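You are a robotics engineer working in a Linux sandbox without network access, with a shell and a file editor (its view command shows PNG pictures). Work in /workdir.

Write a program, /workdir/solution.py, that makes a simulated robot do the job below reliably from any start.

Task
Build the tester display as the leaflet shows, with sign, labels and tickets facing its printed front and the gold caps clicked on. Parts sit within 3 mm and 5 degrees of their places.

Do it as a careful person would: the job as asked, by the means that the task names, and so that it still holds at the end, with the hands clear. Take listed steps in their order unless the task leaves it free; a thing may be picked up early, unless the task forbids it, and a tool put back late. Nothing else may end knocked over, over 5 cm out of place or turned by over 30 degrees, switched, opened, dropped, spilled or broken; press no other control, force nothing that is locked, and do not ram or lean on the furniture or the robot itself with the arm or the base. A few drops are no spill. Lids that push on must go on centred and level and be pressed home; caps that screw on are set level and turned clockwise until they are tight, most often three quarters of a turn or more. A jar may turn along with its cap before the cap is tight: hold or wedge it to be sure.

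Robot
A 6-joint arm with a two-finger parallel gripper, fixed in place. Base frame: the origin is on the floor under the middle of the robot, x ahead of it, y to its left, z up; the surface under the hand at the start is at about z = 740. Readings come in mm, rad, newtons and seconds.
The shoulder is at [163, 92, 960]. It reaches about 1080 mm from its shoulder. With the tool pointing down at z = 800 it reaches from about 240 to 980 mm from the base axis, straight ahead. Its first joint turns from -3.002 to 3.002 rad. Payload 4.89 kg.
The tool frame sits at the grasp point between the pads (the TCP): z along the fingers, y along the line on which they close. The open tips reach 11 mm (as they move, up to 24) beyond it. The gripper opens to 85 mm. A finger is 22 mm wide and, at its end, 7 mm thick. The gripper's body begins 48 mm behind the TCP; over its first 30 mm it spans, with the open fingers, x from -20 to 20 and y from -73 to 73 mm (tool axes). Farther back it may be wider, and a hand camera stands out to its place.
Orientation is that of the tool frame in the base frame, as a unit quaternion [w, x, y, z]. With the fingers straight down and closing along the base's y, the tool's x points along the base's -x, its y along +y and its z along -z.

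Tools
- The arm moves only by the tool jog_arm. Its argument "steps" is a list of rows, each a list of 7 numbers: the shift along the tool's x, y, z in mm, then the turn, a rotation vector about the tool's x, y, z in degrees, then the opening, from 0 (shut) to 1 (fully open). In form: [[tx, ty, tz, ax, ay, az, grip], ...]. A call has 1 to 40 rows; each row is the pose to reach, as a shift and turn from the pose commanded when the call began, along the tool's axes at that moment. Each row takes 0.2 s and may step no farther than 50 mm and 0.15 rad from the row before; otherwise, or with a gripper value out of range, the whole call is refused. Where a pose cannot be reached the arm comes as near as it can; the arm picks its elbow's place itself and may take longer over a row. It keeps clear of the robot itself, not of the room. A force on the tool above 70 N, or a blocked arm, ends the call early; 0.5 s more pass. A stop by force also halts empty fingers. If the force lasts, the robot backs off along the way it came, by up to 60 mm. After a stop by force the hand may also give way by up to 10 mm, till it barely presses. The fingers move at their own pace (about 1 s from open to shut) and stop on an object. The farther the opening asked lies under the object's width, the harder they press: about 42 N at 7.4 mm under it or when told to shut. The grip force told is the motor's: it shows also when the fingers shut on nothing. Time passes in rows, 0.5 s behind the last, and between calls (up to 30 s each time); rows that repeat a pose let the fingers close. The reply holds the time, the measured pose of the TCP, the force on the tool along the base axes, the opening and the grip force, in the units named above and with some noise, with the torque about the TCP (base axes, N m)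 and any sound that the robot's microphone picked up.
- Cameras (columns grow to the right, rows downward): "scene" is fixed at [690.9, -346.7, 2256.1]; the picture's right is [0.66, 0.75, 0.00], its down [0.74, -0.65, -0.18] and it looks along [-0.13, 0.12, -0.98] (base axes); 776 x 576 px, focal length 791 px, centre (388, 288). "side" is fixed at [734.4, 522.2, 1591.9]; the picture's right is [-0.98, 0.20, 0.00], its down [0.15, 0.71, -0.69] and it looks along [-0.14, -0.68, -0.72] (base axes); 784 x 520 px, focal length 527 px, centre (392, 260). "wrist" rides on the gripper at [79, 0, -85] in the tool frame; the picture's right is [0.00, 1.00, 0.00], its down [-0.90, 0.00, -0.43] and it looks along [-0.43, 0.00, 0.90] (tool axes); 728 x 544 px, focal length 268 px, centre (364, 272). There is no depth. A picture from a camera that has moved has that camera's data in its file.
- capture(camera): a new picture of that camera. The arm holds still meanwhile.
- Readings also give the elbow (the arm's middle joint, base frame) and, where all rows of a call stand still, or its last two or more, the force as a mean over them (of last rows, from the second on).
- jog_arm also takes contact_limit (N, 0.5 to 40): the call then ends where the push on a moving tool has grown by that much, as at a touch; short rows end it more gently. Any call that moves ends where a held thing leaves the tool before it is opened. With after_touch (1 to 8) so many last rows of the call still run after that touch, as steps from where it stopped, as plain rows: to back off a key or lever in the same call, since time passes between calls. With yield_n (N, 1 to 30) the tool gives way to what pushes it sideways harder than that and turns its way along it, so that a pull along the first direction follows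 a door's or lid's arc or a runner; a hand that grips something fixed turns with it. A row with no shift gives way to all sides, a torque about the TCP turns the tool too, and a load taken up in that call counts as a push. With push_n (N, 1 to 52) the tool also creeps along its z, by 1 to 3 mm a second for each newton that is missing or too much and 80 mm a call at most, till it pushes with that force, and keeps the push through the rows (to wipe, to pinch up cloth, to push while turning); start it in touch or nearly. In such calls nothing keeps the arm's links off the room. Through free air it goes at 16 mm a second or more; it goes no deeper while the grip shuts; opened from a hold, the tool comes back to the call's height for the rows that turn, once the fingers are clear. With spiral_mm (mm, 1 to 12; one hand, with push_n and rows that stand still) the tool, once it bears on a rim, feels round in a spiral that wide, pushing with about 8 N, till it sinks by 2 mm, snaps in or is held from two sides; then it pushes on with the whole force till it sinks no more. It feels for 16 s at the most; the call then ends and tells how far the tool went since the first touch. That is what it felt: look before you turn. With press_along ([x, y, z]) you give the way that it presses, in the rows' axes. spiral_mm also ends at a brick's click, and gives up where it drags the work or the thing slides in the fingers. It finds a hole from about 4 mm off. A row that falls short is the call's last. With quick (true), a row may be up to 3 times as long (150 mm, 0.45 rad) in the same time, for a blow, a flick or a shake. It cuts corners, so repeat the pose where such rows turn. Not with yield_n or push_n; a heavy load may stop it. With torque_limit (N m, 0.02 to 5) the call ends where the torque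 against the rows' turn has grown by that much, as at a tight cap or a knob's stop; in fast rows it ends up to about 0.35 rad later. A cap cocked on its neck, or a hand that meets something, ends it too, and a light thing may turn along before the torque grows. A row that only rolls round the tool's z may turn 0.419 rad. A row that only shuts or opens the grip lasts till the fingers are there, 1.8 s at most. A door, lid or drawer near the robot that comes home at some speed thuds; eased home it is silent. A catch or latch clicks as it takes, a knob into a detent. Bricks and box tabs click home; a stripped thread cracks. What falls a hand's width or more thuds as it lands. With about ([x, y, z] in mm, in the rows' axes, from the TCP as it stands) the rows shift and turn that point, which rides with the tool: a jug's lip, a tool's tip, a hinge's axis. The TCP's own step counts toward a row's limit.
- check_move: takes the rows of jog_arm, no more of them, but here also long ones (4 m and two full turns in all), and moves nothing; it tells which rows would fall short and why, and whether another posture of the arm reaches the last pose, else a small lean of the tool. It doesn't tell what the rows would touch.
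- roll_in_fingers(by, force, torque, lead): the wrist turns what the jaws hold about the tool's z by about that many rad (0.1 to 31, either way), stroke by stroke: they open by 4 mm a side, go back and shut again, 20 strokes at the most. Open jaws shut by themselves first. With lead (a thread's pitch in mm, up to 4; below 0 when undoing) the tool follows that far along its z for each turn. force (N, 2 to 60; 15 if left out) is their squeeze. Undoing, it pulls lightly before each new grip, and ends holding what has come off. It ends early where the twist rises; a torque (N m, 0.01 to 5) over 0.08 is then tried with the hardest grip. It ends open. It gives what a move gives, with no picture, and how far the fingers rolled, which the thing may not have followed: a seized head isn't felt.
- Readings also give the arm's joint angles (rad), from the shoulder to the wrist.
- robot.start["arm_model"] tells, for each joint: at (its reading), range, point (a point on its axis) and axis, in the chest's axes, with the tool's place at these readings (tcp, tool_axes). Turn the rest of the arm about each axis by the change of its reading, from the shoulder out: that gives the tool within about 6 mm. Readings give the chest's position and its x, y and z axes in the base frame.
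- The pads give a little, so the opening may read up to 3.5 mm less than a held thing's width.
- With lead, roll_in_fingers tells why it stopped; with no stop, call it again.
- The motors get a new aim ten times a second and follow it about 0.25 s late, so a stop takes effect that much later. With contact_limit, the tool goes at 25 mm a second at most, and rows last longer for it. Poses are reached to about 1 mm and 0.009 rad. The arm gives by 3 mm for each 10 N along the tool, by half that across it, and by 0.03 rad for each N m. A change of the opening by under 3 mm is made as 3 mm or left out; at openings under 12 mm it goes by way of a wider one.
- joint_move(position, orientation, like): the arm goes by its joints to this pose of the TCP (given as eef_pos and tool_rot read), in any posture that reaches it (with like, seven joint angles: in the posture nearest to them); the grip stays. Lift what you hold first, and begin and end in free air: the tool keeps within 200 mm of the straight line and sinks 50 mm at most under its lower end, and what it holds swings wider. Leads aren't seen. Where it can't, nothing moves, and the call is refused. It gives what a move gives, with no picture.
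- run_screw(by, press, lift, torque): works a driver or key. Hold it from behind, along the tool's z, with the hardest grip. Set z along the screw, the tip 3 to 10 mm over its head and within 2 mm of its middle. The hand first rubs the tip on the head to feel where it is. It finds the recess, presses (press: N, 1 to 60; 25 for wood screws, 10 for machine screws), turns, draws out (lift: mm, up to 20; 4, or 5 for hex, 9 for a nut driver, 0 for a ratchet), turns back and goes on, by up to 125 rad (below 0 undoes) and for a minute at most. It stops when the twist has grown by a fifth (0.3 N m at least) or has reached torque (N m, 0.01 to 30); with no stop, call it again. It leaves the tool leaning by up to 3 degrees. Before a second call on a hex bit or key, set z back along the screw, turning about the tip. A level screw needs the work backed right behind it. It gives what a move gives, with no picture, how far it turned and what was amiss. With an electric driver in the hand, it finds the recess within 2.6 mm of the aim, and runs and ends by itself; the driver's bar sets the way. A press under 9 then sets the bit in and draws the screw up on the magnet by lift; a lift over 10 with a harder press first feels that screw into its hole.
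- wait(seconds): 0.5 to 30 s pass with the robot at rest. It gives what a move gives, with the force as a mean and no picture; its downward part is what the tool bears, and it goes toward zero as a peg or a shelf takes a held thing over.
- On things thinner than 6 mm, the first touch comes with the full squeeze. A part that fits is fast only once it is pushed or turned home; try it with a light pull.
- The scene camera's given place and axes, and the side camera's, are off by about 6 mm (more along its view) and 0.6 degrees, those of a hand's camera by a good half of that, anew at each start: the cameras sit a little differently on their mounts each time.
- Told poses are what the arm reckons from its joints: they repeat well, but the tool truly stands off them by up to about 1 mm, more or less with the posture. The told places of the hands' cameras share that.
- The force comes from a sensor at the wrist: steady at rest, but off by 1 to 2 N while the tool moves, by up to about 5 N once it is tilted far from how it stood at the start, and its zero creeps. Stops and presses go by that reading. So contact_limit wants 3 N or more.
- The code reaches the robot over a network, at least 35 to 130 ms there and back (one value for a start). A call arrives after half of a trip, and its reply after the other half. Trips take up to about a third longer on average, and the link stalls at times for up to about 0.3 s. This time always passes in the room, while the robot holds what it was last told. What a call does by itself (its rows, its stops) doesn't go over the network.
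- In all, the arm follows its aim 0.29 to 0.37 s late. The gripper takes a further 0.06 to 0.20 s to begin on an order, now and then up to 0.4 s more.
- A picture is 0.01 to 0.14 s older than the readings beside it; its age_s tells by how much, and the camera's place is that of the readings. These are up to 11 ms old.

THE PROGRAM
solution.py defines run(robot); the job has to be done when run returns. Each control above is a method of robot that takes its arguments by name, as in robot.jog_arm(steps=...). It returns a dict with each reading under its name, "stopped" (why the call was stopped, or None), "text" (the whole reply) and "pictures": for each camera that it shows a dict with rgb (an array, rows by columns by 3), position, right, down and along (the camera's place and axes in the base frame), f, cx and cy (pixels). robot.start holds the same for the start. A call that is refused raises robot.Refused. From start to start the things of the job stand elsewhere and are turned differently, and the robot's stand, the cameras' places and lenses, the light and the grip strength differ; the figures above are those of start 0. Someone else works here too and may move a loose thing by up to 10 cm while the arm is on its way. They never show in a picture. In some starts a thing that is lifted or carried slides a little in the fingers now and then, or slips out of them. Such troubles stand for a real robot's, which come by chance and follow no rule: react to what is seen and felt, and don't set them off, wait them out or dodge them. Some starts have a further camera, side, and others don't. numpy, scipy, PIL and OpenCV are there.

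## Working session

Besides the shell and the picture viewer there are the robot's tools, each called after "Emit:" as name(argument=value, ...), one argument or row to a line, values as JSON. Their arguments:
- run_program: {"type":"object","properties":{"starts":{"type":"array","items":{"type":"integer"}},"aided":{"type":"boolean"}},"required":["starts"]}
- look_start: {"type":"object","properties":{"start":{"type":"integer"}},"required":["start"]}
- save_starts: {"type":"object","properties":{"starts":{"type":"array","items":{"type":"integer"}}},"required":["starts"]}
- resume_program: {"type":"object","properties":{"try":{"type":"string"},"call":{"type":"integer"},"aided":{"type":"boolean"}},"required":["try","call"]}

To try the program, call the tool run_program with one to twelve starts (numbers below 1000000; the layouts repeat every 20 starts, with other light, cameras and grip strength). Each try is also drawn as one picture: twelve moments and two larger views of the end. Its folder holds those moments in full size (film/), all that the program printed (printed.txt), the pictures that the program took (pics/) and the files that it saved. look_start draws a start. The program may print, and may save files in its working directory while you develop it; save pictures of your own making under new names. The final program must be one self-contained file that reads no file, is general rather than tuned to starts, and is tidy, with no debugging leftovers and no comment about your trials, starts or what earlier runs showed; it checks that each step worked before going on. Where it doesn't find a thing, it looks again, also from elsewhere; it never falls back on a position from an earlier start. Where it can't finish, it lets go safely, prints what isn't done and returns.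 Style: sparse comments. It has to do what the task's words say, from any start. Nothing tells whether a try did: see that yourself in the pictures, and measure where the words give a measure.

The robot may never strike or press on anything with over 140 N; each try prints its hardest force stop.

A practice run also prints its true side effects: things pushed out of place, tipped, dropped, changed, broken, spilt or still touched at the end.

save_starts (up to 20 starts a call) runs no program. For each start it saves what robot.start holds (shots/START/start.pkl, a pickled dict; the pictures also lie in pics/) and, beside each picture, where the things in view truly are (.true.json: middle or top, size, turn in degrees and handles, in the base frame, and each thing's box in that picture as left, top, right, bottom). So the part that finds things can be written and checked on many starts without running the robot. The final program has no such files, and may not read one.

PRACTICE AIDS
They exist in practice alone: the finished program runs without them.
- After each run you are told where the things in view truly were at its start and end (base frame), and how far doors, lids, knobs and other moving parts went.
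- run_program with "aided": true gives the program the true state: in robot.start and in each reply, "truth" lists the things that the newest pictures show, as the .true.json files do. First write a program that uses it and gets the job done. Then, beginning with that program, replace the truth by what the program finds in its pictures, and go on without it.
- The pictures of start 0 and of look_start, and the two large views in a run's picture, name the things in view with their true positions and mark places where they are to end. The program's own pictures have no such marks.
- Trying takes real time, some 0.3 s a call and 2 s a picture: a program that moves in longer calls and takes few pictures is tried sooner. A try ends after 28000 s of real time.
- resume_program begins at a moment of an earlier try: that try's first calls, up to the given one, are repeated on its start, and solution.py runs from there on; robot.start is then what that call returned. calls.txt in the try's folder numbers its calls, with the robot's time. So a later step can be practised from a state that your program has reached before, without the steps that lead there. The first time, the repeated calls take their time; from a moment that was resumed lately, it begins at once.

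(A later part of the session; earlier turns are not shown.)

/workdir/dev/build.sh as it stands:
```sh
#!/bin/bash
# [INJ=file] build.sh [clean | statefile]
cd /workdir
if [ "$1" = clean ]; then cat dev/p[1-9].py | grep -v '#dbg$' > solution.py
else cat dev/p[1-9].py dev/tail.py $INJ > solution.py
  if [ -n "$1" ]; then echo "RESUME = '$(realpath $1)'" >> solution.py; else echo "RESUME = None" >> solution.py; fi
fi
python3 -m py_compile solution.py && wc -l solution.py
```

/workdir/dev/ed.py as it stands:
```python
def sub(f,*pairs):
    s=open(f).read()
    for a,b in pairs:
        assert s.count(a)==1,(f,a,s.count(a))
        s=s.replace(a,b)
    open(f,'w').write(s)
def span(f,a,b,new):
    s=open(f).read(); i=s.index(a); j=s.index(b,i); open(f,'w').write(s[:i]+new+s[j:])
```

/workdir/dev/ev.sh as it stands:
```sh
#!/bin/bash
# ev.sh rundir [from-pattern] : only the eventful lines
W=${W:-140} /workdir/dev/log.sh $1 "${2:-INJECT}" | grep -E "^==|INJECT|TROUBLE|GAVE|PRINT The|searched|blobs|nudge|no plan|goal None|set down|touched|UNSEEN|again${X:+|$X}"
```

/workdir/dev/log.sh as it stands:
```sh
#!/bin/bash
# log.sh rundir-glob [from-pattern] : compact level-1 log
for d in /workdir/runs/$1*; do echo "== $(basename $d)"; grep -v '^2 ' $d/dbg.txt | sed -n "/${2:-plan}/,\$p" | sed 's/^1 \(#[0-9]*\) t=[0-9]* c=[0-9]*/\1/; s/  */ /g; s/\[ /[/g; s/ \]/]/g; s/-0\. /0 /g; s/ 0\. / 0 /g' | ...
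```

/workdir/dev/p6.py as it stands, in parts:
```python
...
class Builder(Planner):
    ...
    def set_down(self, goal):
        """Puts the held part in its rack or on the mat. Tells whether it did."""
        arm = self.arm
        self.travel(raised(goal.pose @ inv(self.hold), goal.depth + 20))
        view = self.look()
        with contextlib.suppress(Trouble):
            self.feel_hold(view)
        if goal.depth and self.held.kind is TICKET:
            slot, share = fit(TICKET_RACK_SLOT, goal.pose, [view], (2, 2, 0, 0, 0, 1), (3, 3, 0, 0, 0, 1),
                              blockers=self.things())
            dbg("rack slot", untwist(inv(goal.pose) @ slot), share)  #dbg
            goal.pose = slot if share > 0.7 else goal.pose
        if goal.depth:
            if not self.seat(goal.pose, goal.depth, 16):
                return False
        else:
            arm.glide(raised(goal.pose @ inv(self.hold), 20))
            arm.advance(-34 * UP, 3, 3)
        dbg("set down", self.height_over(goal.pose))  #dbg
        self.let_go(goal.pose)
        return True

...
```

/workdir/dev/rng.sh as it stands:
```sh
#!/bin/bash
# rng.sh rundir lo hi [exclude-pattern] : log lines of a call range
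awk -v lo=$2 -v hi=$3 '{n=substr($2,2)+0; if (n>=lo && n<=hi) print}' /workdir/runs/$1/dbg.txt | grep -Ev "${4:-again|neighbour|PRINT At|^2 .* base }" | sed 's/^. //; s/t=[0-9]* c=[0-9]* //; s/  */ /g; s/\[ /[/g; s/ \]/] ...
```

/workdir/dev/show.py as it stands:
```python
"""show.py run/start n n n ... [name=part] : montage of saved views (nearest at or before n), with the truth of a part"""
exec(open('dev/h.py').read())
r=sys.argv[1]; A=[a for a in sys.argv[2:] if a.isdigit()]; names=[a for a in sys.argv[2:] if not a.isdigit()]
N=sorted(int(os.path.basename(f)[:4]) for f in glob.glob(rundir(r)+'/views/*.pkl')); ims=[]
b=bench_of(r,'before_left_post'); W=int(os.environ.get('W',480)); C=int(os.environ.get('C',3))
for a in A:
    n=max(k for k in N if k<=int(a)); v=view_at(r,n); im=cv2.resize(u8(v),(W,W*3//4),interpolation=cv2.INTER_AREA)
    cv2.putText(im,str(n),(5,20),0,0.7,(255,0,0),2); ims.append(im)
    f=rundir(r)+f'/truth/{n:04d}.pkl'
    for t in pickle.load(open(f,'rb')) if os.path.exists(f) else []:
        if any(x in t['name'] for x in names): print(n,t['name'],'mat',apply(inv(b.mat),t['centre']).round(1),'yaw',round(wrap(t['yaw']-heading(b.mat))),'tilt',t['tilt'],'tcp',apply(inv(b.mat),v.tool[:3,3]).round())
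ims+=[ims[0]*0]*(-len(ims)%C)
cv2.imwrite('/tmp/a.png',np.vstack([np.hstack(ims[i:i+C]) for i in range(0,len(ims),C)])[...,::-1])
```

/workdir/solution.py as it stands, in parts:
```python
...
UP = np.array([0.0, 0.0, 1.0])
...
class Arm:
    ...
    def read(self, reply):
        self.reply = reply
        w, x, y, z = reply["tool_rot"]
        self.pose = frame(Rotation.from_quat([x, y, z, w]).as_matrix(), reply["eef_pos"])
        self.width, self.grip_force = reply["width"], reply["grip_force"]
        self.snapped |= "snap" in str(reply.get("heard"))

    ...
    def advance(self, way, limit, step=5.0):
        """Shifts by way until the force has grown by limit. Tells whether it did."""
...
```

```bash
cd /workdir; sed -n 1100,1128p runs/033_start152/dbg.txt | cut -c1-330; grep -n "^#652\|^652" -A6 runs/033_start152/texts.txt | cut -c1-700 | head -20; cat dev/p4.py
```

```text
2 #639 t=1126 c=193 marks green ticket [0.41 0.00 -0.41 0.00]
2 #640 t=1137 c=193   jog 1 {} [-0.01  0.45 -0.14  0.07  0.12  0.14] [0.10 0.20 0.20] 84.80 0.10 None 
1 #640 t=1137 c=193 no plan green ticket 1
1 #640 t=1137 c=195 plan green ticket width 40 slants 7.50 7.50 yaw 60.00 goal None [-148. -107.    2.  -81.  -47.   47.] 52.69
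1 #640 t=1137 c=196 plan green ticket width 40 slants 60.00 30.00 yaw 0.00 goal 0 [-102.  -13.   18.    0.   -0.   -0.] 13.16
2 #641 t=1142 c=196   jog 1 {} [ 0.08  0.49 -0.17  0.07  0.12  0.14] [0.40 0.30 0.60] 52.00 0.00 None 
2 #641 t=1142 c=196  travel 0.12 85 36 [-78.25 -22.66  69.6 ] [18.00 6.61]
2 #642 t=1150 c=196   jog 36 {} [-0.12 -0.07  0.26 -0.1   0.01  0.05] [0.10 0.20 -0.20] 52.00 0.10 None 
1 #643 t=1150 c=197 hover [ 0.15  0.    0.15 -0.   -0.14  0.  ] 0.78
2 #643 t=1150 c=197 marks green ticket [0.39 0.00 -0.44 0.00]
2 #644 t=1151 c=197   jog 1 {} [-0.11 -0.06  0.06 -0.01 -0.01  0.2 ] [0.00 0.40 0.00] 52.00 0.00 None 
2 #645 t=1154 c=197   jog 9 {'contact_limit': 6} [ 0.24 -0.07  0.03 -0.01 -0.01  0.15] [0.30 0.50 1.40] 52.00 0.10 stopped in row 9: the force on the tool changed by as much as was asked; the commanded pos 
1 #645 t=1154 c=197 touched -0.20 True 1.87 [0.30 0.50 1.40]
2 #646 t=1155 c=197   jog 1 {} [ 0.18 -0.09  0.3  -0.01 -0.01  0.2 ] [0.00 0.20 0.80] 52.00 0.00 None 
2 #647 t=1156 c=197   jog 1 {} [ 0.09 -0.25 -0.09 -0.01 -0.01  0.15] [-0.40 0.30 0.20] 40.00 16.70 None 
1 #647 t=1156 c=197 gripped 40.00 [-0.40 0.30 0.20] [ 0.11 -0.27  0.19 -0.01 -0.01  0.2 ]
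2 #648 t=1158 c=197   jog 6 {} [ 0.32 -0.37  0.35 -0.01 -0.01  0.15] [0.10 0.00 -0.20] 40.00 18.60 None 
2 #648 t=1158 c=197  travel 0.12 85 11 [-146.21 -107.98   43.15] [8.89 18.00]
2 #649 t=1161 c=197   jog 11 {} [-0.04  0.21  0.12  0.03  0.15  0.1 ] [-0.30 0.10 0.60] 40.00 18.20 None 
1 #650 t=1161 c=197 in hand [-0.13  0.18 -0.39  0.05  0.12  0.07] [0.73 0.69 0.69 -0.08 -0.10 -0.12 0.51] 40.00
2 #651 t=1162 c=197   jog 1 {} [ 0.09  0.51  0.43 -0.12  0.26  0.01] [-0.90 0.10 0.40] 40.00 18.10 None 
2 #652 t=1164 c=197   jog 12 {'contact_limit': 3} [ 0. -0.  0. -0. -0.  0.] [1.20 -1.10 0.60] 40.00 19.40 stopped in row 11: the force on the tool passed its limit at 70 N (the readings are from a 
1 #652 t=1164 c=197 set down -0.11
2 #653 t=1166 c=197   jog 1 {} [-0.44 -0.66 -0.86  0.1   0.14 -0.01] [0.00 0.20 0.30] 47.90 0.00 None 
2 #654 t=1168 c=197   jog 4 {} [-0.83 -0.25  0.6   0.   -0.    0.  ] [-0.10 -0.30 0.00] 47.90 0.00 None 
2 #654 t=1168 c=197  travel 0.12 85 40 [-160.65 -100.    101.33] [18.00 18.00]
2 #655 t=1177 c=197   jog 40 {} [ 0.79  0.2   0.02 -0.12 -0.4  -0.16] [-1.00 -0.60 -0.20] 47.90 0.10 None 
2 #656 t=1177 c=197  travel 0.12 85 20 [-160.   -100.65  101.33] [18.00 18.00]
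2 #657 t=1181 c=197   jog 20 {} [-0.31  0.05  0.31 -0.04  0.01 -0.17] [-1.00 0.10 0.70] 47.90 0.20 None 
6206:#652 time: 1164.5
6207-eef_pos: [594.1, -166.1, 772.9]
6208-tool_rot: [-0.063, -0.129, 0.99, -0.007]
6209-force: [1.2, -1.1, 0.6]
6210-moment: [0.09, 0.05, 0.0]
6211-width: 40.0
6212-grip_force: 19.4
# ---------------------------------------------------------------- the arm

FULL_OPENING = 85.0
# The elbow's stretch (1 is straight), the first and the last joint's angles, and balls round the wrist.
Posture = collections.namedtuple("Posture", "stretch swing roll balls")


def tip_reach(opening):
    """How far the finger tips stand beyond the TCP."""
    return 24.3 - 0.94 * (57.15 - np.sqrt(57.15 ** 2 - (opening / 2 - 4.9) ** 2))


def finger_solids(opening):
    inner, tip = opening / 2, tip_reach(opening)
    solids = [Solid((-20, -42, -100), (20, 42, -48))]
    for s in (-1, 1):
        solids += [Solid((-11, s * inner, tip - 38), (11, s * (inner + 7), tip)),
                   Solid((-8, s * inner, tip - 42), (8, s * (inner + 13), tip - 6)),
                   Solid((-14, s * inner, -45), (14, s * (inner + 30), tip - 41)),
                   Solid((-20, s * inner / 2, -60), (20, s * (inner + 8), -36)),
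                   Solid((-14, s * 30, -84), (14, s * (62 + opening / 8), tip - 62))]
    return solids


@functools.lru_cache(None)
def hand_points(opening):
    solids = finger_solids(opening) + [Solid((-55, -15, -120), (-32, 15, -83)),
                                       Solid((35, -15, -125), (97, 15, -83))]
    return np.vstack([s.surface(7) for s in solids] + [drum(38, -200, -100).surface(12)])


def yaw_and_swing(tool):
    """A tool's turn about the vertical, and its lean as a rotation vector after that turn."""
    down = tool[:3, :3] @ pointing_down()[:3, :3].T
    _, _, z, w = Rotation.from_matrix(down).as_quat()
    yaw = np.degrees(2 * np.arctan2(z, w))
    return yaw, untwist(turn(z=-yaw) @ frame(down))[3:]


def between(a, b, step, angle_step, spins=0):
    """Tool poses from a to b that start and end gently, with so many full turns added to the yaw."""
    (yaw, swing), (last_yaw, last_swing) = yaw_and_swing(a), yaw_and_swing(b)
    turning, leaning, way = wrap(last_yaw - yaw) + 360 * spins, last_swing - swing, b[:3, 3] - a[:3, 3]
    count = int(np.ceil(1.6 * max(norm(way) / step, (abs(turning) + norm(leaning)) / angle_step) + 1e-3))
    return [standing(a[:3, 3] + t * way, yaw + t * turning) @ turn(*swing + t * leaning) @ pointing_down()
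            for t in (1 - np.cos(np.pi * np.arange(1, count + 1) / count)) / 2]


def way_out(tool):
    """Upward, but not against either finger."""
    return unit(UP - tool[:3, 1] * tool[2, 1])


class Arm:
    """Moves the tool, keeps track of the commanded pose, and knows what the arm reaches."""

    def __init__(self, robot):
        self.robot, self.snapped, self.barred = robot, False, []
        self.read(robot.start)
        self.aim, self.opening = self.pose, FULL_OPENING
        model = robot.start["arm_model"]
        point, axis, tcp = np.array(model["point"]), np.array(model["axis"]), np.array(model["tcp"])
        self.shoulder = point[0] + robot.start["chest position"]
        self.upper = norm(np.cross(point[3] - point[1], axis[1]))
        self.fore = norm(np.cross(point[4] - point[3], axis[1]))
        self.length = (tcp - point[5]) @ axis[6]
        self.wrist = abs((tcp - point[4]) @ axis[5])
        self.offset = (tcp - self.length * axis[6] - point[0]) @ axis[1]
        self.roll_limit = np.degrees(model["range"][6][1]) - 10

    def read(self, reply):
        self.reply = reply
        w, x, y, z = reply["tool_rot"]
        self.pose = frame(Rotation.from_quat([x, y, z, w]).as_matrix(), reply["eef_pos"])
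        self.width, self.grip_force = reply["width"], reply["grip_force"]
        self.snapped |= "snap" in str(reply.get("heard"))

    def posture(self, pose):
        along = pose[:3, 2]
        centre = pose[:3, 3] - self.length * along
        out = centre - self.shoulder
        swing = np.arctan2(out[1], out[0]) - np.arcsin(min(1, self.offset / norm(out[:2])))
        side = np.array([-np.sin(swing), np.cos(swing), 0])
        back = unit(np.cross(side, along))
        roll = np.degrees(np.arctan2(np.cross(back, pose[:3, 0]) @ along, back @ pose[:3, 0]))
        joint = centre + self.wrist * back
        span = joint - self.offset * side - self.shoulder
        cosine = (norm(span) ** 2 + self.fore ** 2 - self.upper ** 2) / (2 * norm(span) * self.fore)
        elbow = turn(*side * np.degrees(np.arccos(min(1, cosine))))[:3, :3] @ -unit(span)
        end = joint - self.offset * side
        balls = [centre - 20 * along, centre + 50 * back, joint + 20 * back, (joint + end) / 2, end,
                 end - 20 * side, end + 70 * elbow, end + 140 * elbow]
        return Posture(norm(span) / (self.upper + self.fore), np.degrees(swing), roll, np.array(balls))

    def reaches(self, pose, slack=0.0):
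        stretch, swing, roll, balls = self.posture(pose)
        return (0.24 - slack < stretch < 0.992 + slack / 3 and abs(roll) < self.roll_limit + 400 * slack
                and swing > -103 - 200 * slack and all(slack or norm(balls[2] - ball) > 50 for ball in self.barred))

    def sweep(self, a, b, step=44.0, angle_step=7.5):
        """Poses from a to b, turning the way that the last joint allows."""
        short = between(a, b, step, angle_step)
        rolls = np.array([self.posture(pose).roll for pose in [a] + short])
        spins = int(np.round((np.unwrap(rolls, period=360)[-1] - rolls[-1]) / 360))
        return between(a, b, step, angle_step, spins) if spins else short

    def jog(self, poses, **options):
        """One call. Returns why it stopped, or None."""
        start = self.aim
        rows = [[*map(float, untwist(inv(start) @ pose)), self.opening / FULL_OPENING] for pose in poses]
        try:
            self.read(self.robot.jog_arm(steps=rows, **options))
        except self.robot.Refused as refusal:
            raise Trouble(f"a move was refused ({refusal})") from refusal
        stopped = self.reply["stopped"]
        way = unit(poses[-1][:3, 3] - start[:3, 3])
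        if stopped and "row's line" in stopped and np.allclose(start[:3, :3], poses[-1][:3, :3]):
            self.aim = shift(*way * (way @ (self.pose[:3, 3] - start[:3, 3]))) @ start
        elif stopped:
            self.aim = self.pose
        else:
            self.aim = poses[-1]
        dbg("  jog", len(rows), options, untwist(inv(self.aim) @ self.pose), self.reply["force"], self.width, self.reply["grip_force"], stopped and stopped[:90], self.reply.get("heard", ""), level=2)  #dbg
        return stopped

    def follow(self, poses):
        """Goes through poses in free air."""
        while poses:
            count = 1
            while count < min(len(poses), 40) and norm(untwist(inv(self.aim) @ poses[count])[3:]) < 170:
                count += 1
            stopped = self.jog(poses[:count])
            if stopped:
                raise Trouble(f"a move stopped ({stopped})")
            short = untwist(inv(self.aim) @ self.pose)
            if norm(short[:3]) > 12 or norm(short[3:]) > 6:
                self.aim = self.pose
                self.barred.append(self.posture(poses[-1]).balls[2])
                raise NoWay("a move fell short")
            poses = poses[count:]
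        error = untwist(inv(self.aim) @ self.pose)
        self.aim = self.aim @ twist(error * np.where(np.abs(error) > (1, 1, 1, 0.5, 0.5, 0.5), 1, 0.25))

    def glide(self, pose, step=25.0):
        self.follow(self.sweep(self.aim, pose, step))

    def settle(self, pose, tolerance=0.45):
        """Goes to a pose close by and trims what the joints' friction leaves."""
        self.glide(pose)
        for _ in range(3):
            error = (pose[:3, 3] - self.pose[:3, 3]) * (1, 1, 0)
            if norm(error) < tolerance:
                break
            self.jog([shift(*0.7 * error) @ self.aim])

    def advance(self, way, limit, step=5.0):
        """Shifts by way until the force has grown by limit. Tells whether it did."""
        count = int(np.clip(np.ceil(norm(way) / step), 1, 40))
        stopped = self.jog([shift(*way * (i + 1) / count) @ self.aim for i in range(count)],
                           contact_limit=limit)
        if stopped and "force" not in stopped:
            raise Trouble(f"a move stopped ({stopped})")
        return bool(stopped)

    def press(self, force, way=np.zeros(3)):
        """Pushes down with a force while it shifts by way, and comes up again."""
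        self.jog([shift(*way * i / 12) @ self.aim for i in range(1, 13)], push_n=force,
                 press_along=[float(-c) for c in self.aim[2, :3]])
        self.jog(between(self.aim, raised(self.aim, 20 + 0.6 * force), 15, 5))
        self.aim = self.pose

    def grip(self, opening):
        self.opening = float(np.clip(opening, 0, FULL_OPENING))
        self.jog([self.aim])

    def holds(self):
        self.jog([self.aim] * 4)
        return self.width > 1.2 and self.grip_force > 2.5
```

```bash
cd /workdir; sed -n 6206,6226p runs/033_start152/texts.txt | cut -c1-600; grep -h "passed its limit" runs/0[23]*/dbg.txt 2>/dev/null | cut -c1-200 | head -20; grep -l "passed its limit" runs/0[23]*/dbg.txt | head -20
```

```text
#652 time: 1164.5
eef_pos: [594.1, -166.1, 772.9]
tool_rot: [-0.063, -0.129, 0.99, -0.007]
force: [1.2, -1.1, 0.6]
moment: [0.09, 0.05, 0.0]
width: 40.0
grip_force: 19.4
joint angles: [-0.504, 0.545, 0.0, 1.901, 2.353, 1.658, -0.761]
elbow: [256.1, -99.9, 1323.2]
joints allow a turn about the tool's z of: [3.665, -2.269]
chest position: [-0.4, 0.3, 960.0]
chest axes: [[1.0, 0.0, 0.0003], [0.0, 1.0, -0.0002], [-0.0003, 0.0002, 1.0]]
stops so far: 1, the hardest at 70 N
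stopped in row 11: the force on the tool passed its limit at 70 N (the readings are from after the stop); the commanded pose is now the measured one
#653 time: 1166.4
eef_pos: [594.8, -166.6, 773.7]
tool_rot: [-0.064, -0.129, 0.989, -0.008]
force: [0.0, 0.2, 0.3]
mean force: [-0.21, 0.05, 0.31]
moment: [-0.02, -0.02, 0.01]
width: 47.9
2 #652 t=1164 c=197   jog 12 {'contact_limit': 3} [ 0. -0.  0. -0. -0.  0.] [1.20 -1.10 0.60] 40.00 19.40 stopped in row 11: the force on the tool passed its limit at 70 N (the readings are from a 
runs/033_start152/dbg.txt
```

```bash
cd /workdir; export OMP_NUM_THREADS=1 OPENBLAS_NUM_THREADS=1; cat > /tmp/e6.py <<'E'
exec(open('/workdir/dev/ed.py').read())
sub('dev/p6.py',('''            arm.advance(-34 * UP, 3, 3)
''','''            if not arm.advance(-13 * UP, 3, 3):
                arm.advance(-21 * UP, 3, 1.2)
'''))
E
python3 /tmp/e6.py; dev/build.sh clean; python3 dev/lint.py; cat dev/inject6.py; INJ=dev/inject6.py dev/build.sh; wc -l solution.py
```

```text
2413 solution.py
unused def run
long []
MAX_CALLS = 1700
INJECT = {
 152: [('green ticket', 0.81), ('blue ticket', 0.81), ('brown ticket', 0.55)],
 153: [('green ticket', 0.35), ('blue ticket', 0.15), ('brown ticket', 0.44)],
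 154: [('green ticket', 0.46), ('blue ticket', 0.14), ('brown ticket', 0.14)],
 155: [('green ticket', 0.98), ('blue ticket', 0.67), ('brown ticket', 0.31)],
 156: [('green ticket', 0.48), ('blue ticket', 0.96), ('brown ticket', 0.89)],
 157: [('green ticket', 0.84), ('blue ticket', 0.45), ('brown ticket', 0.53)],
 158: [('green ticket', 0.7), ('blue ticket', 0.15), ('brown ticket', 0.59)],
 159: [('green ticket', 0.34), ('blue ticket', 0.87), ('brown ticket', 0.16)],
 160: [('green ticket', 0.7), ('blue ticket', 0.87), ('brown ticket', 0.3)],
 161: [('green ticket', 0.89), ('blue ticket', 0.87), ('brown ticket', 0.12)],
 162: [('green ticket', 0.72), ('blue ticket', 0.1), ('brown ticket', 0.54)],
 163: [('green ticket', 0.48), ('blue ticket', 0.28), ('brown ticket', 0.39)],
}
2629 solution.py
2629 solution.py
```

Emit:
run_program(
  starts=[152,155,156,159,160,161,162],
  aided=true,
)

```text
start 152: the program ran to its end; ended at 1459 s after 826 calls; force stops 0; side effects: none; picture: runs/034_start152/film.png
truly, at the start (base frame, mm): shelf support middle [786.0, 1.0, 796.0], turned -135.0 degrees; grooved post middle [853.0, -66.0, 862.0], turned -135.0 degrees; shelf support middle [744.0, -41.0, 796.0], turned -135.0 degrees; grooved post middle [811.0, -108.0, 862.0], turned -135.0 degrees; display shelf middle [481.0, -300.0, 758.0], turned -147.0 degrees; header sign middle [873.0, -220.0, 797.0], turned -135.0 degrees; pink tester middle [418.0, -663.0, 793.0], turned -127.0 degrees; teal tester middle [510.0, -571.0, 793.0], turned -147.0 degrees; orange tester middle [372.0, -709.0, 793.0], turned -120.0 degrees; purple tester middle [464.0, -617.0, 793.0], turned -141.0 degrees; green cream pot middle [348.0, -653.0, 767.0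], turned -148.0 degrees; green name ticket middle [266.0, -469.0, 767.0], turned -135.0 degrees; blue cream pot middle [365.0, -448.0, 767.0], turned 127.0 degrees; blue name ticket middle [213.0, -522.0, 767.0], turned -135.0 degrees; brown cream pot middle [312.0, -499.0, 767.0], turned -45.0 degrees; brown name ticket middle [320.0, -416.0, 767.0], turned -135.0 degrees
truly, at the end (base frame, mm): shelf support middle [548.0, -487.0, 800.0], turned -135.0 degrees; grooved post middle [591.0, -515.0, 866.0], turned 45.0 degrees; shelf support middle [715.0, -319.0, 800.0], turned -135.0 degrees; grooved post middle [744.0, -362.0, 866.0], turned -135.0 degrees; display shelf middle [632.0, -403.0, 832.0], turned -135.0 degrees; header sign middle [667.0, -439.0, 951.0], turned -135.0 degrees; pink tester middle [689.0, -346.0, 873.0], turned -136.0 degrees; teal tester middle [651.0, -383.0, 873.0], turned -137.0 degrees; orange tester middle [612.0, -422.0, 873.0], turned -136.0 degrees; purple tester middle [574.0, -460.0, 873.0], turned -136.0 degrees; green cream pot middle [655.0, -291.0, 785.0], turned -136.0 degrees; green name ticket middle [630.0, -265.0, 781.0], turned -134.0 degrees; blue cream pot middle [611.0, -337.0, 785.0], turned -135.0 degrees; blue name ticket middle [585.0, -310.0, 781.0], turned -134.0 degrees; brown cream pot middle [566.0, -381.0, 785.0], turned -135.0 degrees; brown name ticket middle [540.0, -356.0, 781.0], turned -134.0 degrees
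The display is built.

start 155: the program ran to its end; ended at 1654 s after 885 calls; force stops 0; side effects: none; picture: runs/034_start155/film.png
truly, at the start (base frame, mm): shelf support middle [786.0, 72.0, 796.0], turned -135.0 degrees; grooved post middle [853.0, 5.0, 862.0], turned -135.0 degrees; shelf support middle [744.0, 30.0, 796.0], turned -135.0 degrees; grooved post middle [811.0, -37.0, 862.0], turned -135.0 degrees; display shelf middle [496.0, -197.0, 758.0], turned -134.0 degrees; header sign middle [873.0, -149.0, 797.0], turned -135.0 degrees; pink tester middle [419.0, -593.0, 793.0], turned -127.0 degrees; teal tester middle [519.0, -511.0, 793.0], turned 146.0 degrees; orange tester middle [375.0, -658.0, 793.0], turned -170.0 degrees; purple tester middle [465.0, -547.0, 793.0], turned -141.0 degrees; green cream pot middle [279.0, -450.0, 767.0], turned 29.0 degrees; green name ticket middle [267.0, -398.0, 767.0], turned -135.0 degrees; blue cream pot middle [473.0, -640.0, 762.0], turned -43.0 degrees; blue name ticket middle [214.0, -451.0, 767.0], turned -135.0 degrees; brown cream pot middle [406.0, -513.0, 767.0], turned 176.0 degrees; brown name ticket middle [320.0, -345.0, 767.0], turned -135.0 degrees
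truly, at the end (base frame, mm): shelf support middle [715.0, -249.0, 800.0], turned -135.0 degrees; grooved post middle [744.0, -292.0, 866.0], turned -135.0 degrees; shelf support middle [549.0, -416.0, 800.0], turned -135.0 degrees; grooved post middle [591.0, -444.0, 866.0], turned 45.0 degrees; display shelf middle [632.0, -333.0, 832.0], turned -135.0 degrees; header sign middle [668.0, -368.0, 951.0], turned -135.0 degrees; pink tester middle [690.0, -276.0, 873.0], turned -135.0 degrees; teal tester middle [651.0, -314.0, 873.0], turned -137.0 degrees; orange tester middle [612.0, -352.0, 873.0], turned -137.0 degrees; purple tester middle [574.0, -390.0, 873.0], turned -138.0 degrees; green cream pot middle [656.0, -221.0, 785.0], turned -135.0 degrees; green name ticket middle [630.0, -195.0, 781.0], turned -134.0 degrees; blue cream pot middle [611.0, -266.0, 785.0], turned -134.0 degrees; blue name ticket middle [584.0, -240.0, 781.0], turned -134.0 degrees; brown cream pot middle [565.0, -311.0, 785.0], turned -135.0 degrees; brown name ticket middle [540.0, -285.0, 781.0], turned -134.0 degrees
The display is built.

start 156: the program ran to its end; ended at 1194 s after 648 calls; force stops 0; side effects: none; picture: runs/034_start156/film.png
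truly, at the start (base frame, mm): shelf support middle [822.0, 178.0, 796.0], turned -135.0 degrees; grooved post middle [889.0, 111.0, 862.0], turned -135.0 degrees; shelf support middle [779.0, 136.0, 796.0], turned -135.0 degrees; grooved post middle [846.0, 68.0, 862.0], turned -135.0 degrees; display shelf middle [532.0, -91.0, 758.0], turned -134.0 degrees; header sign middle [908.0, -43.0, 797.0], turned -135.0 degrees; pink tester middle [442.0, -480.0, 793.0], turned 21.0 degrees; teal tester middle [546.0, -395.0, 793.0], turned -147.0 degrees; orange tester middle [408.0, -533.0, 793.0], turned -120.0 degrees; purple tester middle [500.0, -441.0, 793.0], turned -141.0 degrees; green cream pot middle [362.0, -444.0, 767.0], turned -128.0 degrees; green name ticket middle [302.0, -292.0, 767.0], turned -135.0 degrees; blue cream pot middle [450.0, -589.0, 762.0], turned -132.0 degrees; blue name ticket middle [249.0, -345.0, 767.0], turned -135.0 degrees; brown cream pot middle [456.0, -367.0, 767.0], turned 64.0 degrees; brown name ticket middle [355.0, -239.0, 767.0], turned -135.0 degrees
truly, at the end (base frame, mm): shelf support middle [751.0, -143.0, 800.0], turned -135.0 degrees; grooved post middle [627.0, -338.0, 866.0], turned 45.0 degrees; shelf support middle [584.0, -310.0, 800.0], turned -135.0 degrees; grooved post middle [779.0, -186.0, 866.0], turned -135.0 degrees; display shelf middle [668.0, -227.0, 832.0], turned -135.0 degrees; header sign middle [703.0, -262.0, 951.0], turned -135.0 degrees; pink tester middle [726.0, -170.0, 873.0], turned -135.0 degrees; teal tester middle [687.0, -208.0, 873.0], turned -135.0 degrees; orange tester middle [649.0, -246.0, 873.0], turned -134.0 degrees; purple tester middle [611.0, -284.0, 873.0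], turned -136.0 degrees; green cream pot middle [691.0, -115.0, 785.0], turned -136.0 degrees; green name ticket middle [665.0, -89.0, 781.0], turned -134.0 degrees; blue cream pot middle [646.0, -159.0, 785.0], turned -136.0 degrees; blue name ticket middle [620.0, -134.0, 781.0], turned -134.0 degrees; brown cream pot middle [601.0, -206.0, 785.0], turned -135.0 degrees; brown name ticket middle [575.0, -179.0, 781.0], turned -134.0 degrees
The display is built.

start 159: the program ran to its end; ended at 1442 s after 777 calls; force stops 0; side effects: none; picture: runs/034_start159/film.png
truly, at the start (base frame, mm): shelf support middle [857.0, 143.0, 796.0], turned -135.0 degrees; grooved post middle [924.0, 75.0, 862.0], turned -135.0 degrees; shelf support middle [815.0, 100.0, 796.0], turned -135.0 degrees; grooved post middle [882.0, 33.0, 862.0], turned -135.0 degrees; display shelf middle [554.0, -168.0, 758.0], turned 44.0 degrees; header sign middle [943.0, -78.0, 797.0], turned -135.0 degrees; pink tester middle [504.0, -520.0, 793.0], turned 98.0 degrees; teal tester middle [581.0, -430.0, 793.0], turned -147.0 degrees; orange tester middle [448.0, -554.0, 793.0], turned 173.0 degrees; purple tester middle [535.0, -476.0, 793.0], turned -141.0 degrees; green cream pot middle [462.0, -428.0, 767.0], turned -142.0 degrees; green name ticket middle [337.0, -327.0, 767.0], turned -135.0 degrees; blue cream pot middle [367.0, -520.0, 767.0], turned 37.0 degrees; blue name ticket middle [284.0, -380.0, 767.0], turned -135.0 degrees; brown cream pot middle [394.0, -344.0, 767.0], turned 52.0 degrees; brown name ticket middle [390.0, -274.0, 767.0], turned -135.0 degrees
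truly, at the end (base frame, mm): shelf support middle [786.0, -178.0, 800.0], turned -135.0 degrees; grooved post middle [814.0, -221.0, 866.0], turned -135.0 degrees; shelf support middle [619.0, -346.0, 800.0], turned -135.0 degrees; grooved post middle [662.0, -373.0, 866.0], turned 46.0 degrees; display shelf middle [703.0, -262.0, 832.0], turned 45.0 degrees; header sign middle [738.0, -296.0, 951.0], turned -135.0 degrees; pink tester middle [761.0, -205.0, 873.0], turned -136.0 degrees; teal tester middle [722.0, -244.0, 873.0], turned -135.0 degrees; orange tester middle [684.0, -281.0, 873.0], turned -133.0 degrees; purple tester middle [646.0, -320.0, 873.0], turned -134.0 degrees; green cream pot middle [726.0, -150.0, 785.0], turned -135.0 degrees; green name ticket middle [701.0, -124.0, 781.0], turned -134.0 degrees; blue cream pot middle [682.0, -195.0, 785.0], turned -135.0 degrees; blue name ticket middle [655.0, -169.0, 781.0], turned -134.0 degrees; brown cream pot middle [636.0, -240.0, 785.0], turned -136.0 degrees; brown name ticket middle [610.0, -214.0, 781.0], turned -134.0 degrees
The display is built.

start 160: the program ran to its end; ended at 1215 s after 683 calls; force stops 0; side effects: none; picture: runs/034_start160/film.png
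truly, at the start (base frame, mm): shelf support middle [786.0, 143.0, 796.0], turned -135.0 degrees; grooved post middle [853.0, 76.0, 862.0], turned -135.0 degrees; shelf support middle [744.0, 100.0, 796.0], turned -135.0 degrees; grooved post middle [811.0, 33.0, 862.0], turned -135.0 degrees; display shelf middle [491.0, -184.0, 758.0], turned -134.0 degrees; header sign middle [873.0, -78.0, 797.0], turned -135.0 degrees; pink tester middle [419.0, -522.0, 793.0], turned -127.0 degrees; teal tester middle [511.0, -430.0, 793.0], turned -147.0 degrees; orange tester middle [373.0, -568.0, 793.0], turned -120.0 degrees; purple tester middle [465.0, -476.0, 793.0], turned -141.0 degrees; green cream pot middle [299.0, -414.0, 767.0], turned 32.0 degrees; green name ticket middle [267.0, -327.0, 767.0], turned -135.0 degrees; blue cream pot middle [444.0, -594.0, 762.0], turned 81.0 degrees; blue name ticket middle [214.0, -380.0, 767.0], turned -135.0 degrees; brown cream pot middle [359.0, -474.0, 767.0], turned 76.0 degrees; brown name ticket middle [320.0, -274.0, 767.0], turned -135.0 degrees
truly, at the end (base frame, mm): shelf support middle [716.0, -178.0, 800.0], turned -135.0 degrees; grooved post middle [744.0, -221.0, 866.0], turned -135.0 degrees; shelf support middle [549.0, -345.0, 800.0], turned -135.0 degrees; grooved post middle [592.0, -373.0, 866.0], turned 45.0 degrees; display shelf middle [632.0, -262.0, 832.0], turned -135.0 degrees; header sign middle [667.0, -297.0, 951.0], turned -135.0 degrees; pink tester middle [691.0, -205.0, 873.0], turned -134.0 degrees; teal tester middle [651.0, -243.0, 873.0], turned -135.0 degrees; orange tester middle [614.0, -282.0, 873.0], turned -137.0 degrees; purple tester middle [575.0, -320.0, 873.0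], turned -136.0 degrees; green cream pot middle [656.0, -150.0, 785.0], turned -135.0 degrees; green name ticket middle [630.0, -123.0, 781.0], turned -134.0 degrees; blue cream pot middle [612.0, -195.0, 785.0], turned -135.0 degrees; blue name ticket middle [584.0, -169.0, 781.0], turned -134.0 degrees; brown cream pot middle [566.0, -240.0, 785.0], turned -136.0 degrees; brown name ticket middle [540.0, -214.0, 781.0], turned -134.0 degrees
The display is built.

start 161: the program ran to its end; ended at 2103 s after 957 calls; force stops 1, the hardest at 70 N; side effects: none; picture: runs/034_start161/film.png
truly, at the start (base frame, mm): shelf support middle [822.0, 107.0, 796.0], turned -135.0 degrees; grooved post middle [889.0, 40.0, 862.0], turned -135.0 degrees; shelf support middle [779.0, 65.0, 796.0], turned -135.0 degrees; grooved post middle [846.0, -2.0, 862.0], turned -135.0 degrees; display shelf middle [532.0, -161.0, 758.0], turned -134.0 degrees; header sign middle [908.0, -113.0, 797.0], turned -135.0 degrees; pink tester middle [454.0, -557.0, 793.0], turned -127.0 degrees; teal tester middle [527.0, -466.0, 793.0], turned -61.0 degrees; orange tester middle [408.0, -603.0, 793.0], turned -120.0 degrees; purple tester middle [500.0, -511.0, 793.0], turned -141.0 degrees; green cream pot middle [389.0, -499.0, 767.0], turned -149.0 degrees; green name ticket middle [302.0, -363.0, 767.0], turned -135.0 degrees; blue cream pot middle [551.0, -555.0, 763.0], turned 62.0 degrees; blue name ticket middle [249.0, -416.0, 767.0], turned -135.0 degrees; brown cream pot middle [447.0, -420.0, 767.0], turned -64.0 degrees; brown name ticket middle [355.0, -310.0, 767.0], turned -135.0 degrees
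truly, at the end (base frame, mm): shelf support middle [751.0, -214.0, 800.0], turned -135.0 degrees; grooved post middle [779.0, -256.0, 866.0], turned -135.0 degrees; shelf support middle [584.0, -380.0, 800.0], turned -135.0 degrees; grooved post middle [626.0, -408.0, 866.0], turned 45.0 degrees; display shelf middle [668.0, -298.0, 832.0], turned -135.0 degrees; header sign middle [702.0, -332.0, 951.0], turned -135.0 degrees; pink tester middle [726.0, -240.0, 873.0], turned -134.0 degrees; teal tester middle [687.0, -279.0, 873.0], turned -136.0 degrees; orange tester middle [649.0, -317.0, 873.0], turned -136.0 degrees; purple tester middle [610.0, -355.0, 873.0], turned -136.0 degrees; green cream pot middle [691.0, -186.0, 785.0], turned -135.0 degrees; green name ticket middle [665.0, -159.0, 781.0], turned -134.0 degrees; blue cream pot middle [646.0, -231.0, 785.0], turned -134.0 degrees; blue name ticket middle [620.0, -204.0, 781.0], turned -134.0 degrees; brown cream pot middle [601.0, -276.0, 785.0], turned -135.0 degrees; brown name ticket middle [575.0, -249.0, 781.0], turned -134.0 degrees
The display is built.

start 162: the program ran to its end; ended at 1519 s after 828 calls; force stops 0; side effects: none; picture: runs/034_start162/film.png
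truly, at the start (base frame, mm): shelf support middle [786.0, 72.0, 796.0], turned -135.0 degrees; grooved post middle [853.0, 5.0, 862.0], turned -135.0 degrees; shelf support middle [744.0, 30.0, 796.0], turned -135.0 degrees; grooved post middle [811.0, -37.0, 862.0], turned -135.0 degrees; display shelf middle [455.0, -230.0, 758.0], turned 31.0 degrees; header sign middle [873.0, -149.0, 797.0], turned -135.0 degrees; pink tester middle [428.0, -610.0, 793.0], turned -83.0 degrees; teal tester middle [519.0, -518.0, 793.0], turned -36.0 degrees; orange tester middle [373.0, -639.0, 793.0], turned -120.0 degrees; purple tester middle [465.0, -547.0, 793.0], turned -141.0 degrees; green cream pot middle [327.0, -550.0, 767.0], turned -128.0 degrees; green name ticket middle [267.0, -398.0, 767.0], turned -135.0 degrees; blue cream pot middle [436.0, -441.0, 767.0], turned -131.0 degrees; blue name ticket middle [214.0, -451.0, 767.0], turned -135.0 degrees; brown cream pot middle [284.0, -478.0, 767.0], turned 180.0 degrees; brown name ticket middle [320.0, -345.0, 767.0], turned -135.0 degrees
truly, at the end (base frame, mm): shelf support middle [716.0, -248.0, 800.0], turned -135.0 degrees; grooved post middle [744.0, -292.0, 866.0], turned -135.0 degrees; shelf support middle [549.0, -416.0, 800.0], turned -135.0 degrees; grooved post middle [591.0, -444.0, 866.0], turned 44.0 degrees; display shelf middle [632.0, -332.0, 832.0], turned 45.0 degrees; header sign middle [668.0, -367.0, 951.0], turned -135.0 degrees; pink tester middle [689.0, -275.0, 873.0], turned -136.0 degrees; teal tester middle [652.0, -314.0, 873.0], turned -136.0 degrees; orange tester middle [614.0, -351.0, 873.0], turned -135.0 degrees; purple tester middle [576.0, -390.0, 873.0],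 turned -135.0 degrees; green cream pot middle [656.0, -220.0, 785.0], turned -135.0 degrees; green name ticket middle [630.0, -195.0, 781.0], turned -134.0 degrees; blue cream pot middle [611.0, -266.0, 785.0], turned -135.0 degrees; blue name ticket middle [585.0, -239.0, 781.0], turned -134.0 degrees; brown cream pot middle [567.0, -311.0, 785.0], turned -135.0 degrees; brown name ticket middle [540.0, -285.0, 781.0], turned -134.0 degrees
The display is built.
```

```bash
cd /workdir; n=$(grep -n "passed its limit" runs/034_start161/dbg.txt | head -1 | cut -d: -f1); sed -n "$((n-22)),$((n+5))p" runs/034_start161/dbg.txt | cut -c1-210; dev/ev.sh 034_start162 "#" | cut -c1-170 | head -16
```

```text
1 #736 t=1648 c=411 no plan green ticket 1
1 #736 t=1648 c=415 plan green ticket width 27.80 slants 56.84 15.00 yaw -0.00 goal None [  34. -100.    2.  -69.  -69.   69.] 75.64
1 #736 t=1648 c=416 plan green ticket width 40 slants 60.00 30.00 yaw 0.00 goal 0 [-102.  -12.   18.    0.    0.   -0.] 13.88
2 #737 t=1656 c=416   jog 1 {} [-0.35 -0.   -0.03  0.07  0.15 -0.01] [-0.80 -0.20 -0.90] 39.60 0.00 None 
2 #737 t=1656 c=416  travel 0.12 85 12 [-107.47  -25.02   90.31] [18.00 13.60]
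2 #738 t=1659 c=416   jog 12 {} [-0.64 -0.31  0.13 -0.08 -0.05  0.15] [-2.40 -0.10 -1.30] 39.60 0.10 None 
1 #739 t=1659 c=416 hover [ 0.01 -0.53  0.57  1.45 -0.49  0.25] 0.92
2 #739 t=1659 c=416 marks green ticket [0.52 0.00 -0.50 0.00]
2 #740 t=1660 c=416   jog 1 {} [-0.67  0.48 -0.36  0.03 -0.01  0.01] [-2.10 0.40 -1.30] 39.60 0.10 None 
2 #741 t=1662 c=416   jog 6 {'contact_limit': 6} [ 0.11 -0.52 -0.47  0.02 -0.01  0.01] [-2.20 -0.10 -1.10] 39.60 0.00 None 
2 #742 t=1663 c=416   jog 1 {} [-0.11 -0.47 -0.51  0.03 -0.01  0.01] [-2.20 0.00 -1.10] 39.60 0.00 None 
2 #743 t=1664 c=416   jog 1 {} [-0.47 -0.27  0.23  0.02 -0.01  0.01] [-2.40 -0.10 -1.00] 39.60 0.00 None 
2 #744 t=1665 c=416   jog 1 {} [ 0.31  0.16 -0.27  0.09 -0.05  0.14] [-2.60 -0.10 -1.20] 39.60 0.10 None 
2 #745 t=1666 c=416   jog 1 {} [-0.31  0.11  0.46  0.02 -0.01  0.01] [-2.00 -0.30 -1.20] 39.60 0.00 None 
2 #746 t=1668 c=416   jog 1 {} [-0.37  0.05  0.35  0.02 -0.01  0.01] [-1.90 -0.40 -1.10] 28.10 18.10 None 
1 #746 t=1668 c=416 gripped 28.10 [-1.90 -0.40 -1.10] [-0.54  0.03  0.47  0.03 -0.01  0.01]
2 #747 t=1670 c=416   jog 6 {} [-0.08 -0.14  0.27  0.02 -0.01  0.01] [-2.20 0.40 -1.80] 28.10 16.90 None 
2 #747 t=1670 c=416  travel 0.12 85 17 [ 20.01 -94.01  41.99] [17.06 16.34]
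2 #748 t=1674 c=416   jog 17 {} [0.07 0.17 0.52 0.11 0.01 0.22] [0.60 0.00 0.20] 28.10 17.70 None 
1 #749 t=1674 c=417 in hand [-0.1   0.08 -5.73  0.01 -8.6  -0.03] [0.44 0.42 0.54 -0.08 -0.10 -0.12 0.71] 28.10
2 #750 t=1675 c=417   jog 2 {} [ 0.03 -0.03 -0.48 -0.03  0.14  0.08] [0.70 -0.30 -0.20] 28.10 17.20 None 
2 #751 t=1676 c=417   jog 5 {'contact_limit': 3} [-0.05  0.19 -0.72 -0.07  0.    0.05] [0.20 -0.60 0.20] 28.10 17.30 None 
2 #752 t=1680 c=417   jog 18 {'contact_limit': 3} [ 0. -0. -0. -0. -0. -0.] [0.50 0.00 -0.10] 28.10 17.80 stopped in row 12: the force on the tool passed its limit at 70 N (the readings are from a 
1 #752 t=1680 c=417 set down -1.03
2 #753 t=1681 c=417   jog 1 {} [-0.04  0.    0.09 -0.   -0.   -0.  ] [0.70 -0.20 -0.20] 36.00 0.00 None 
2 #754 t=1682 c=417   jog 4 {} [-0.23  0.42 -0.54  0.    0.   -0.  ] [0.20 -0.10 -0.30] 36.00 0.10 None 
2 #754 t=1682 c=417  travel 0.12 85 31 [  19.35 -100.    101.33] [18.00 18.00]
2 #755 t=1689 c=417   jog 31 {} [ 0.13  0.2  -0.05 -0.21 -0.23  0.33] [-1.20 -1.00 -1.90] 36.00 0.00 None 
== 034_start162
#87 plan sign width 3 slants 0.00 0.00 yaw 90.00 goal None [-6. 136. 158. 0 0 -0.] 1.00
#96 plan sign width 3 slants 0.00 0.00 yaw 90.00 goal None [-6. 137. 159. 0 0 0.] 1.00
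#406 TROUBLE a move stopped (stopped in row 6: the held thing left the tool; the commanded pose is now the measured one)
#423 blobs [[1.35 [297. 51. 26.]] [0.62 [287. 211. 20.]] [0.50 [-15. 60. 55.]] [0.42 [-94. 66. 17.]]]
#431 searched steel cup [285.31 40.01 22.55] 0.00 0.81
#468 INJECTED green ticket [298.65 -126.12 76.25 126.92 -127.43 0.1]
#468 TROUBLE a move stopped (injected drop)
#485 blobs [[1.12 [-72. -64. 7.]] [0.45 [-369. 195. -2.]]]
#495 searched green ticket [-73.74 -60.46 1.66] 89.36 1.00
#496 no plan green ticket 1
#496 plan green ticket width 40 slants 0.00 0.00 yaw -0.00 goal None [-180. -86. 1. 0 -127. 127.] 45.43
#505 touched 0.54 True 1.89 [-0.10 1.10 1.60]
#513 set down -0.51
#525 searched green ticket [-180.75 -100.48 1.86] 90.17 1.04
#531 touched 0.81 True 0.94 [4.50 1.70 5.50]
```

```bash
cd /workdir; dev/ev.sh 034_start161 "#" | grep -v "no plan\|blobs" | cut -c1-150 | head -70
```

```text
== 034_start161
#45 plan left post width 20 slants 0.13 1.62 yaw -0.00 goal None [-114. 137. 8. 0 0 -0.] 0.12
#60 TROUBLE the sign isn't where it was
#77 again sign 0.70
#77 again steel cup 0.59
#213 plan right support width 8 slants 15.14 14.72 yaw -0.05 goal None [112. 86. 8. 0 0 -0.] 1.69
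#354 plan blue pot width 42 slants 2.43 15.00 yaw -10.00 goal None [340. -20. 0 0 0 -0.] 6.53
#369 set down -0.62
#379 searched blue pot [340.02 -20.22 18.1] 0.00 0.82
#406 TROUBLE the green ticket isn't where it was
#422 again steel cup 0.59
#446 TROUBLE the hand can't get at the steel cup
#462 again steel cup 0.66
#464 TROUBLE the hand can't get at the steel cup
#480 again steel cup 0.63
#482 TROUBLE the hand can't get at the steel cup
#498 again steel cup 0.65
#500 TROUBLE the hand can't get at the steel cup
#516 again steel cup 0.50
#544 searched steel cup [302.92 -87.56 21.38] 96.00 0.19
#555 searched steel cup [-288.41 2.02 44.5] 37.69 0.15
#619 searched steel cup [311.53 -92.8 26.14] 69.44 0.78
#620 plan steel cup width 41.80 slants 34.32 37.50 yaw -20.00 goal None [320. -20. 0 0 0 60.] 11.69
#637 set down 3.66
#647 searched steel cup [318.94 -22.11 22.29] 0.00 0.69
#681 INJECTED green ticket [298.46 -125.84 77.11 -127.37 127.1 -0.24]
#681 TROUBLE a move stopped (injected drop)
#708 searched green ticket [-114.78 -6.62 44.64] 80.64 0.90
#709 plan green ticket width 3 slants 39.11 45.00 yaw -89.91 goal None [299. -126. 4. 0 0 0.] 39.91
#718 touched 17.43 False -1.93 [-1.00 -1.00 -2.20]
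#719 TROUBLE the fingers met something at the green ticket
#736 plan green ticket width 27.80 slants 56.84 15.00 yaw -0.00 goal None [34. -100. 2. -69. -69. 69.] 75.64
#752 set down -1.03
#764 searched green ticket [20.65 -100.17 1.87] 91.60 0.90
#772 touched -0.02 True 0.94 [-2.50 -1.90 -2.80]
#803 INJECTED blue ticket [374.05 -125.71 75.71 -127.26 127.23 0.17]
#803 TROUBLE a move stopped (injected drop)
#830 searched blue ticket [-61.37 -62.16 1.88] 89.42 1.00
#831 plan blue ticket width 40 slants 0.00 0.00 yaw 0.00 goal None [-120. -86. 1. 0 -127. 127.] 43.18
#836 touched 0.01 True 1.89 [-0.50 -0.30 0.60]
#845 set down -0.46
#857 searched blue ticket [-119.44 -100.35 1.61] 89.53 0.94
#863 touched 0.18 True 0.94 [-3.20 -0.30 -0.50]
#897 INJECTED brown ticket [223.72 -125.68 76.11 126.99 -127.3 0.26]
#897 TROUBLE a move stopped (injected drop)
#922 searched brown ticket [205.16 -95.38 1.45] 90.51 1.01
#929 touched 0.18 True 0.94 [0.10 -1.10 0.00]
#957 PRINT The display is built.
```

```bash
cd /workdir; export OMP_NUM_THREADS=1 OPENBLAS_NUM_THREADS=1; dev/rng.sh 034_start161 379 465 | grep -v " jog \| travel \|marks\|  fit\|again.*0\.[789]" | cut -c1-190 | head -50; python3 dev/show.py 34/161 340 373 377 384 398 405 411 436 536 2>&1 | tail -3
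```

```text
#379 likely 0 [0.79] 0.00 [346.54 -466.83 767.51]
#379 likely 1 [0.8] 1.61 [346.56 -466.44 767.55]
#379 likely 1 [0.77] 2.37 [346.85 -467.21 767.28]
#379 likely 1 [0.76] 4.82 [346.15 -465.84 768.09]
#379 fit 0.08 0.82 0.56 1.07
#379 fit 178.79 0.61 0.58 0.05
#379 fit 0.09 0.81 0.56 1.07
#379 fit 178.79 0.62 0.58 0.02
#379 fit 0.08 0.81 0.59 1.07
#379 fit 178.81 0.62 0.60 0.02
#379 fit 0.16 0.81 0.52 1.05
#379 fit 178.58 0.61 0.57 -0.07
#379 fit 0.09 0.81 0.56 1.08
#379 fit 178.89 0.62 0.59 0.08
#379 searched blue pot [340.02 -20.22 18.1] 0.00 0.82
#379 lettering 137.25 0.85
#380 plan blue pot width 42 slants 10.00 10.00 yaw -0.00 goal 0 [-38. 24. 18. 0 0. -0.] 4.14
#383 hover [-0.17 -0.06 -0.22 0 0 0.] 0.64
#383 lettering -0.50 0.87
#383 facing -0.50
#390 gripped 41.50 [-0.10 0.60 0.20] [0.13 -0.2 -0.34 -0.08 -0.04 0.08]
#393 in hand [0.22 0.17 0.22 0.01 0.15 0.] [0.63 0.56 0.57 0.26 -0.10 -0.12 0.43] 41.50
#393 lettering -1.75 0.88
#393 in hand facing -1.75
#398 descent [0.00 0.00] -0.58 [-0.30 0.20 -0.10] None
#402 lettering 1.75 0.87
#402 SEEN blue pot [0.3 0.21 -0.04 0.16 0.2 1.75] 0.74 1
#403 plan brown pot width 42 slants 10.00 10.00 yaw -0.00 goal 0 [26. 24. 18. 0 0. -0.] 5.17
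#406 hover [-0.43 0.36 0.01 0 0 0.] 0.93
#406 lettering 0.25 0.93
#406 facing 0.25
#406 TROUBLE the green ticket isn't where it was
```

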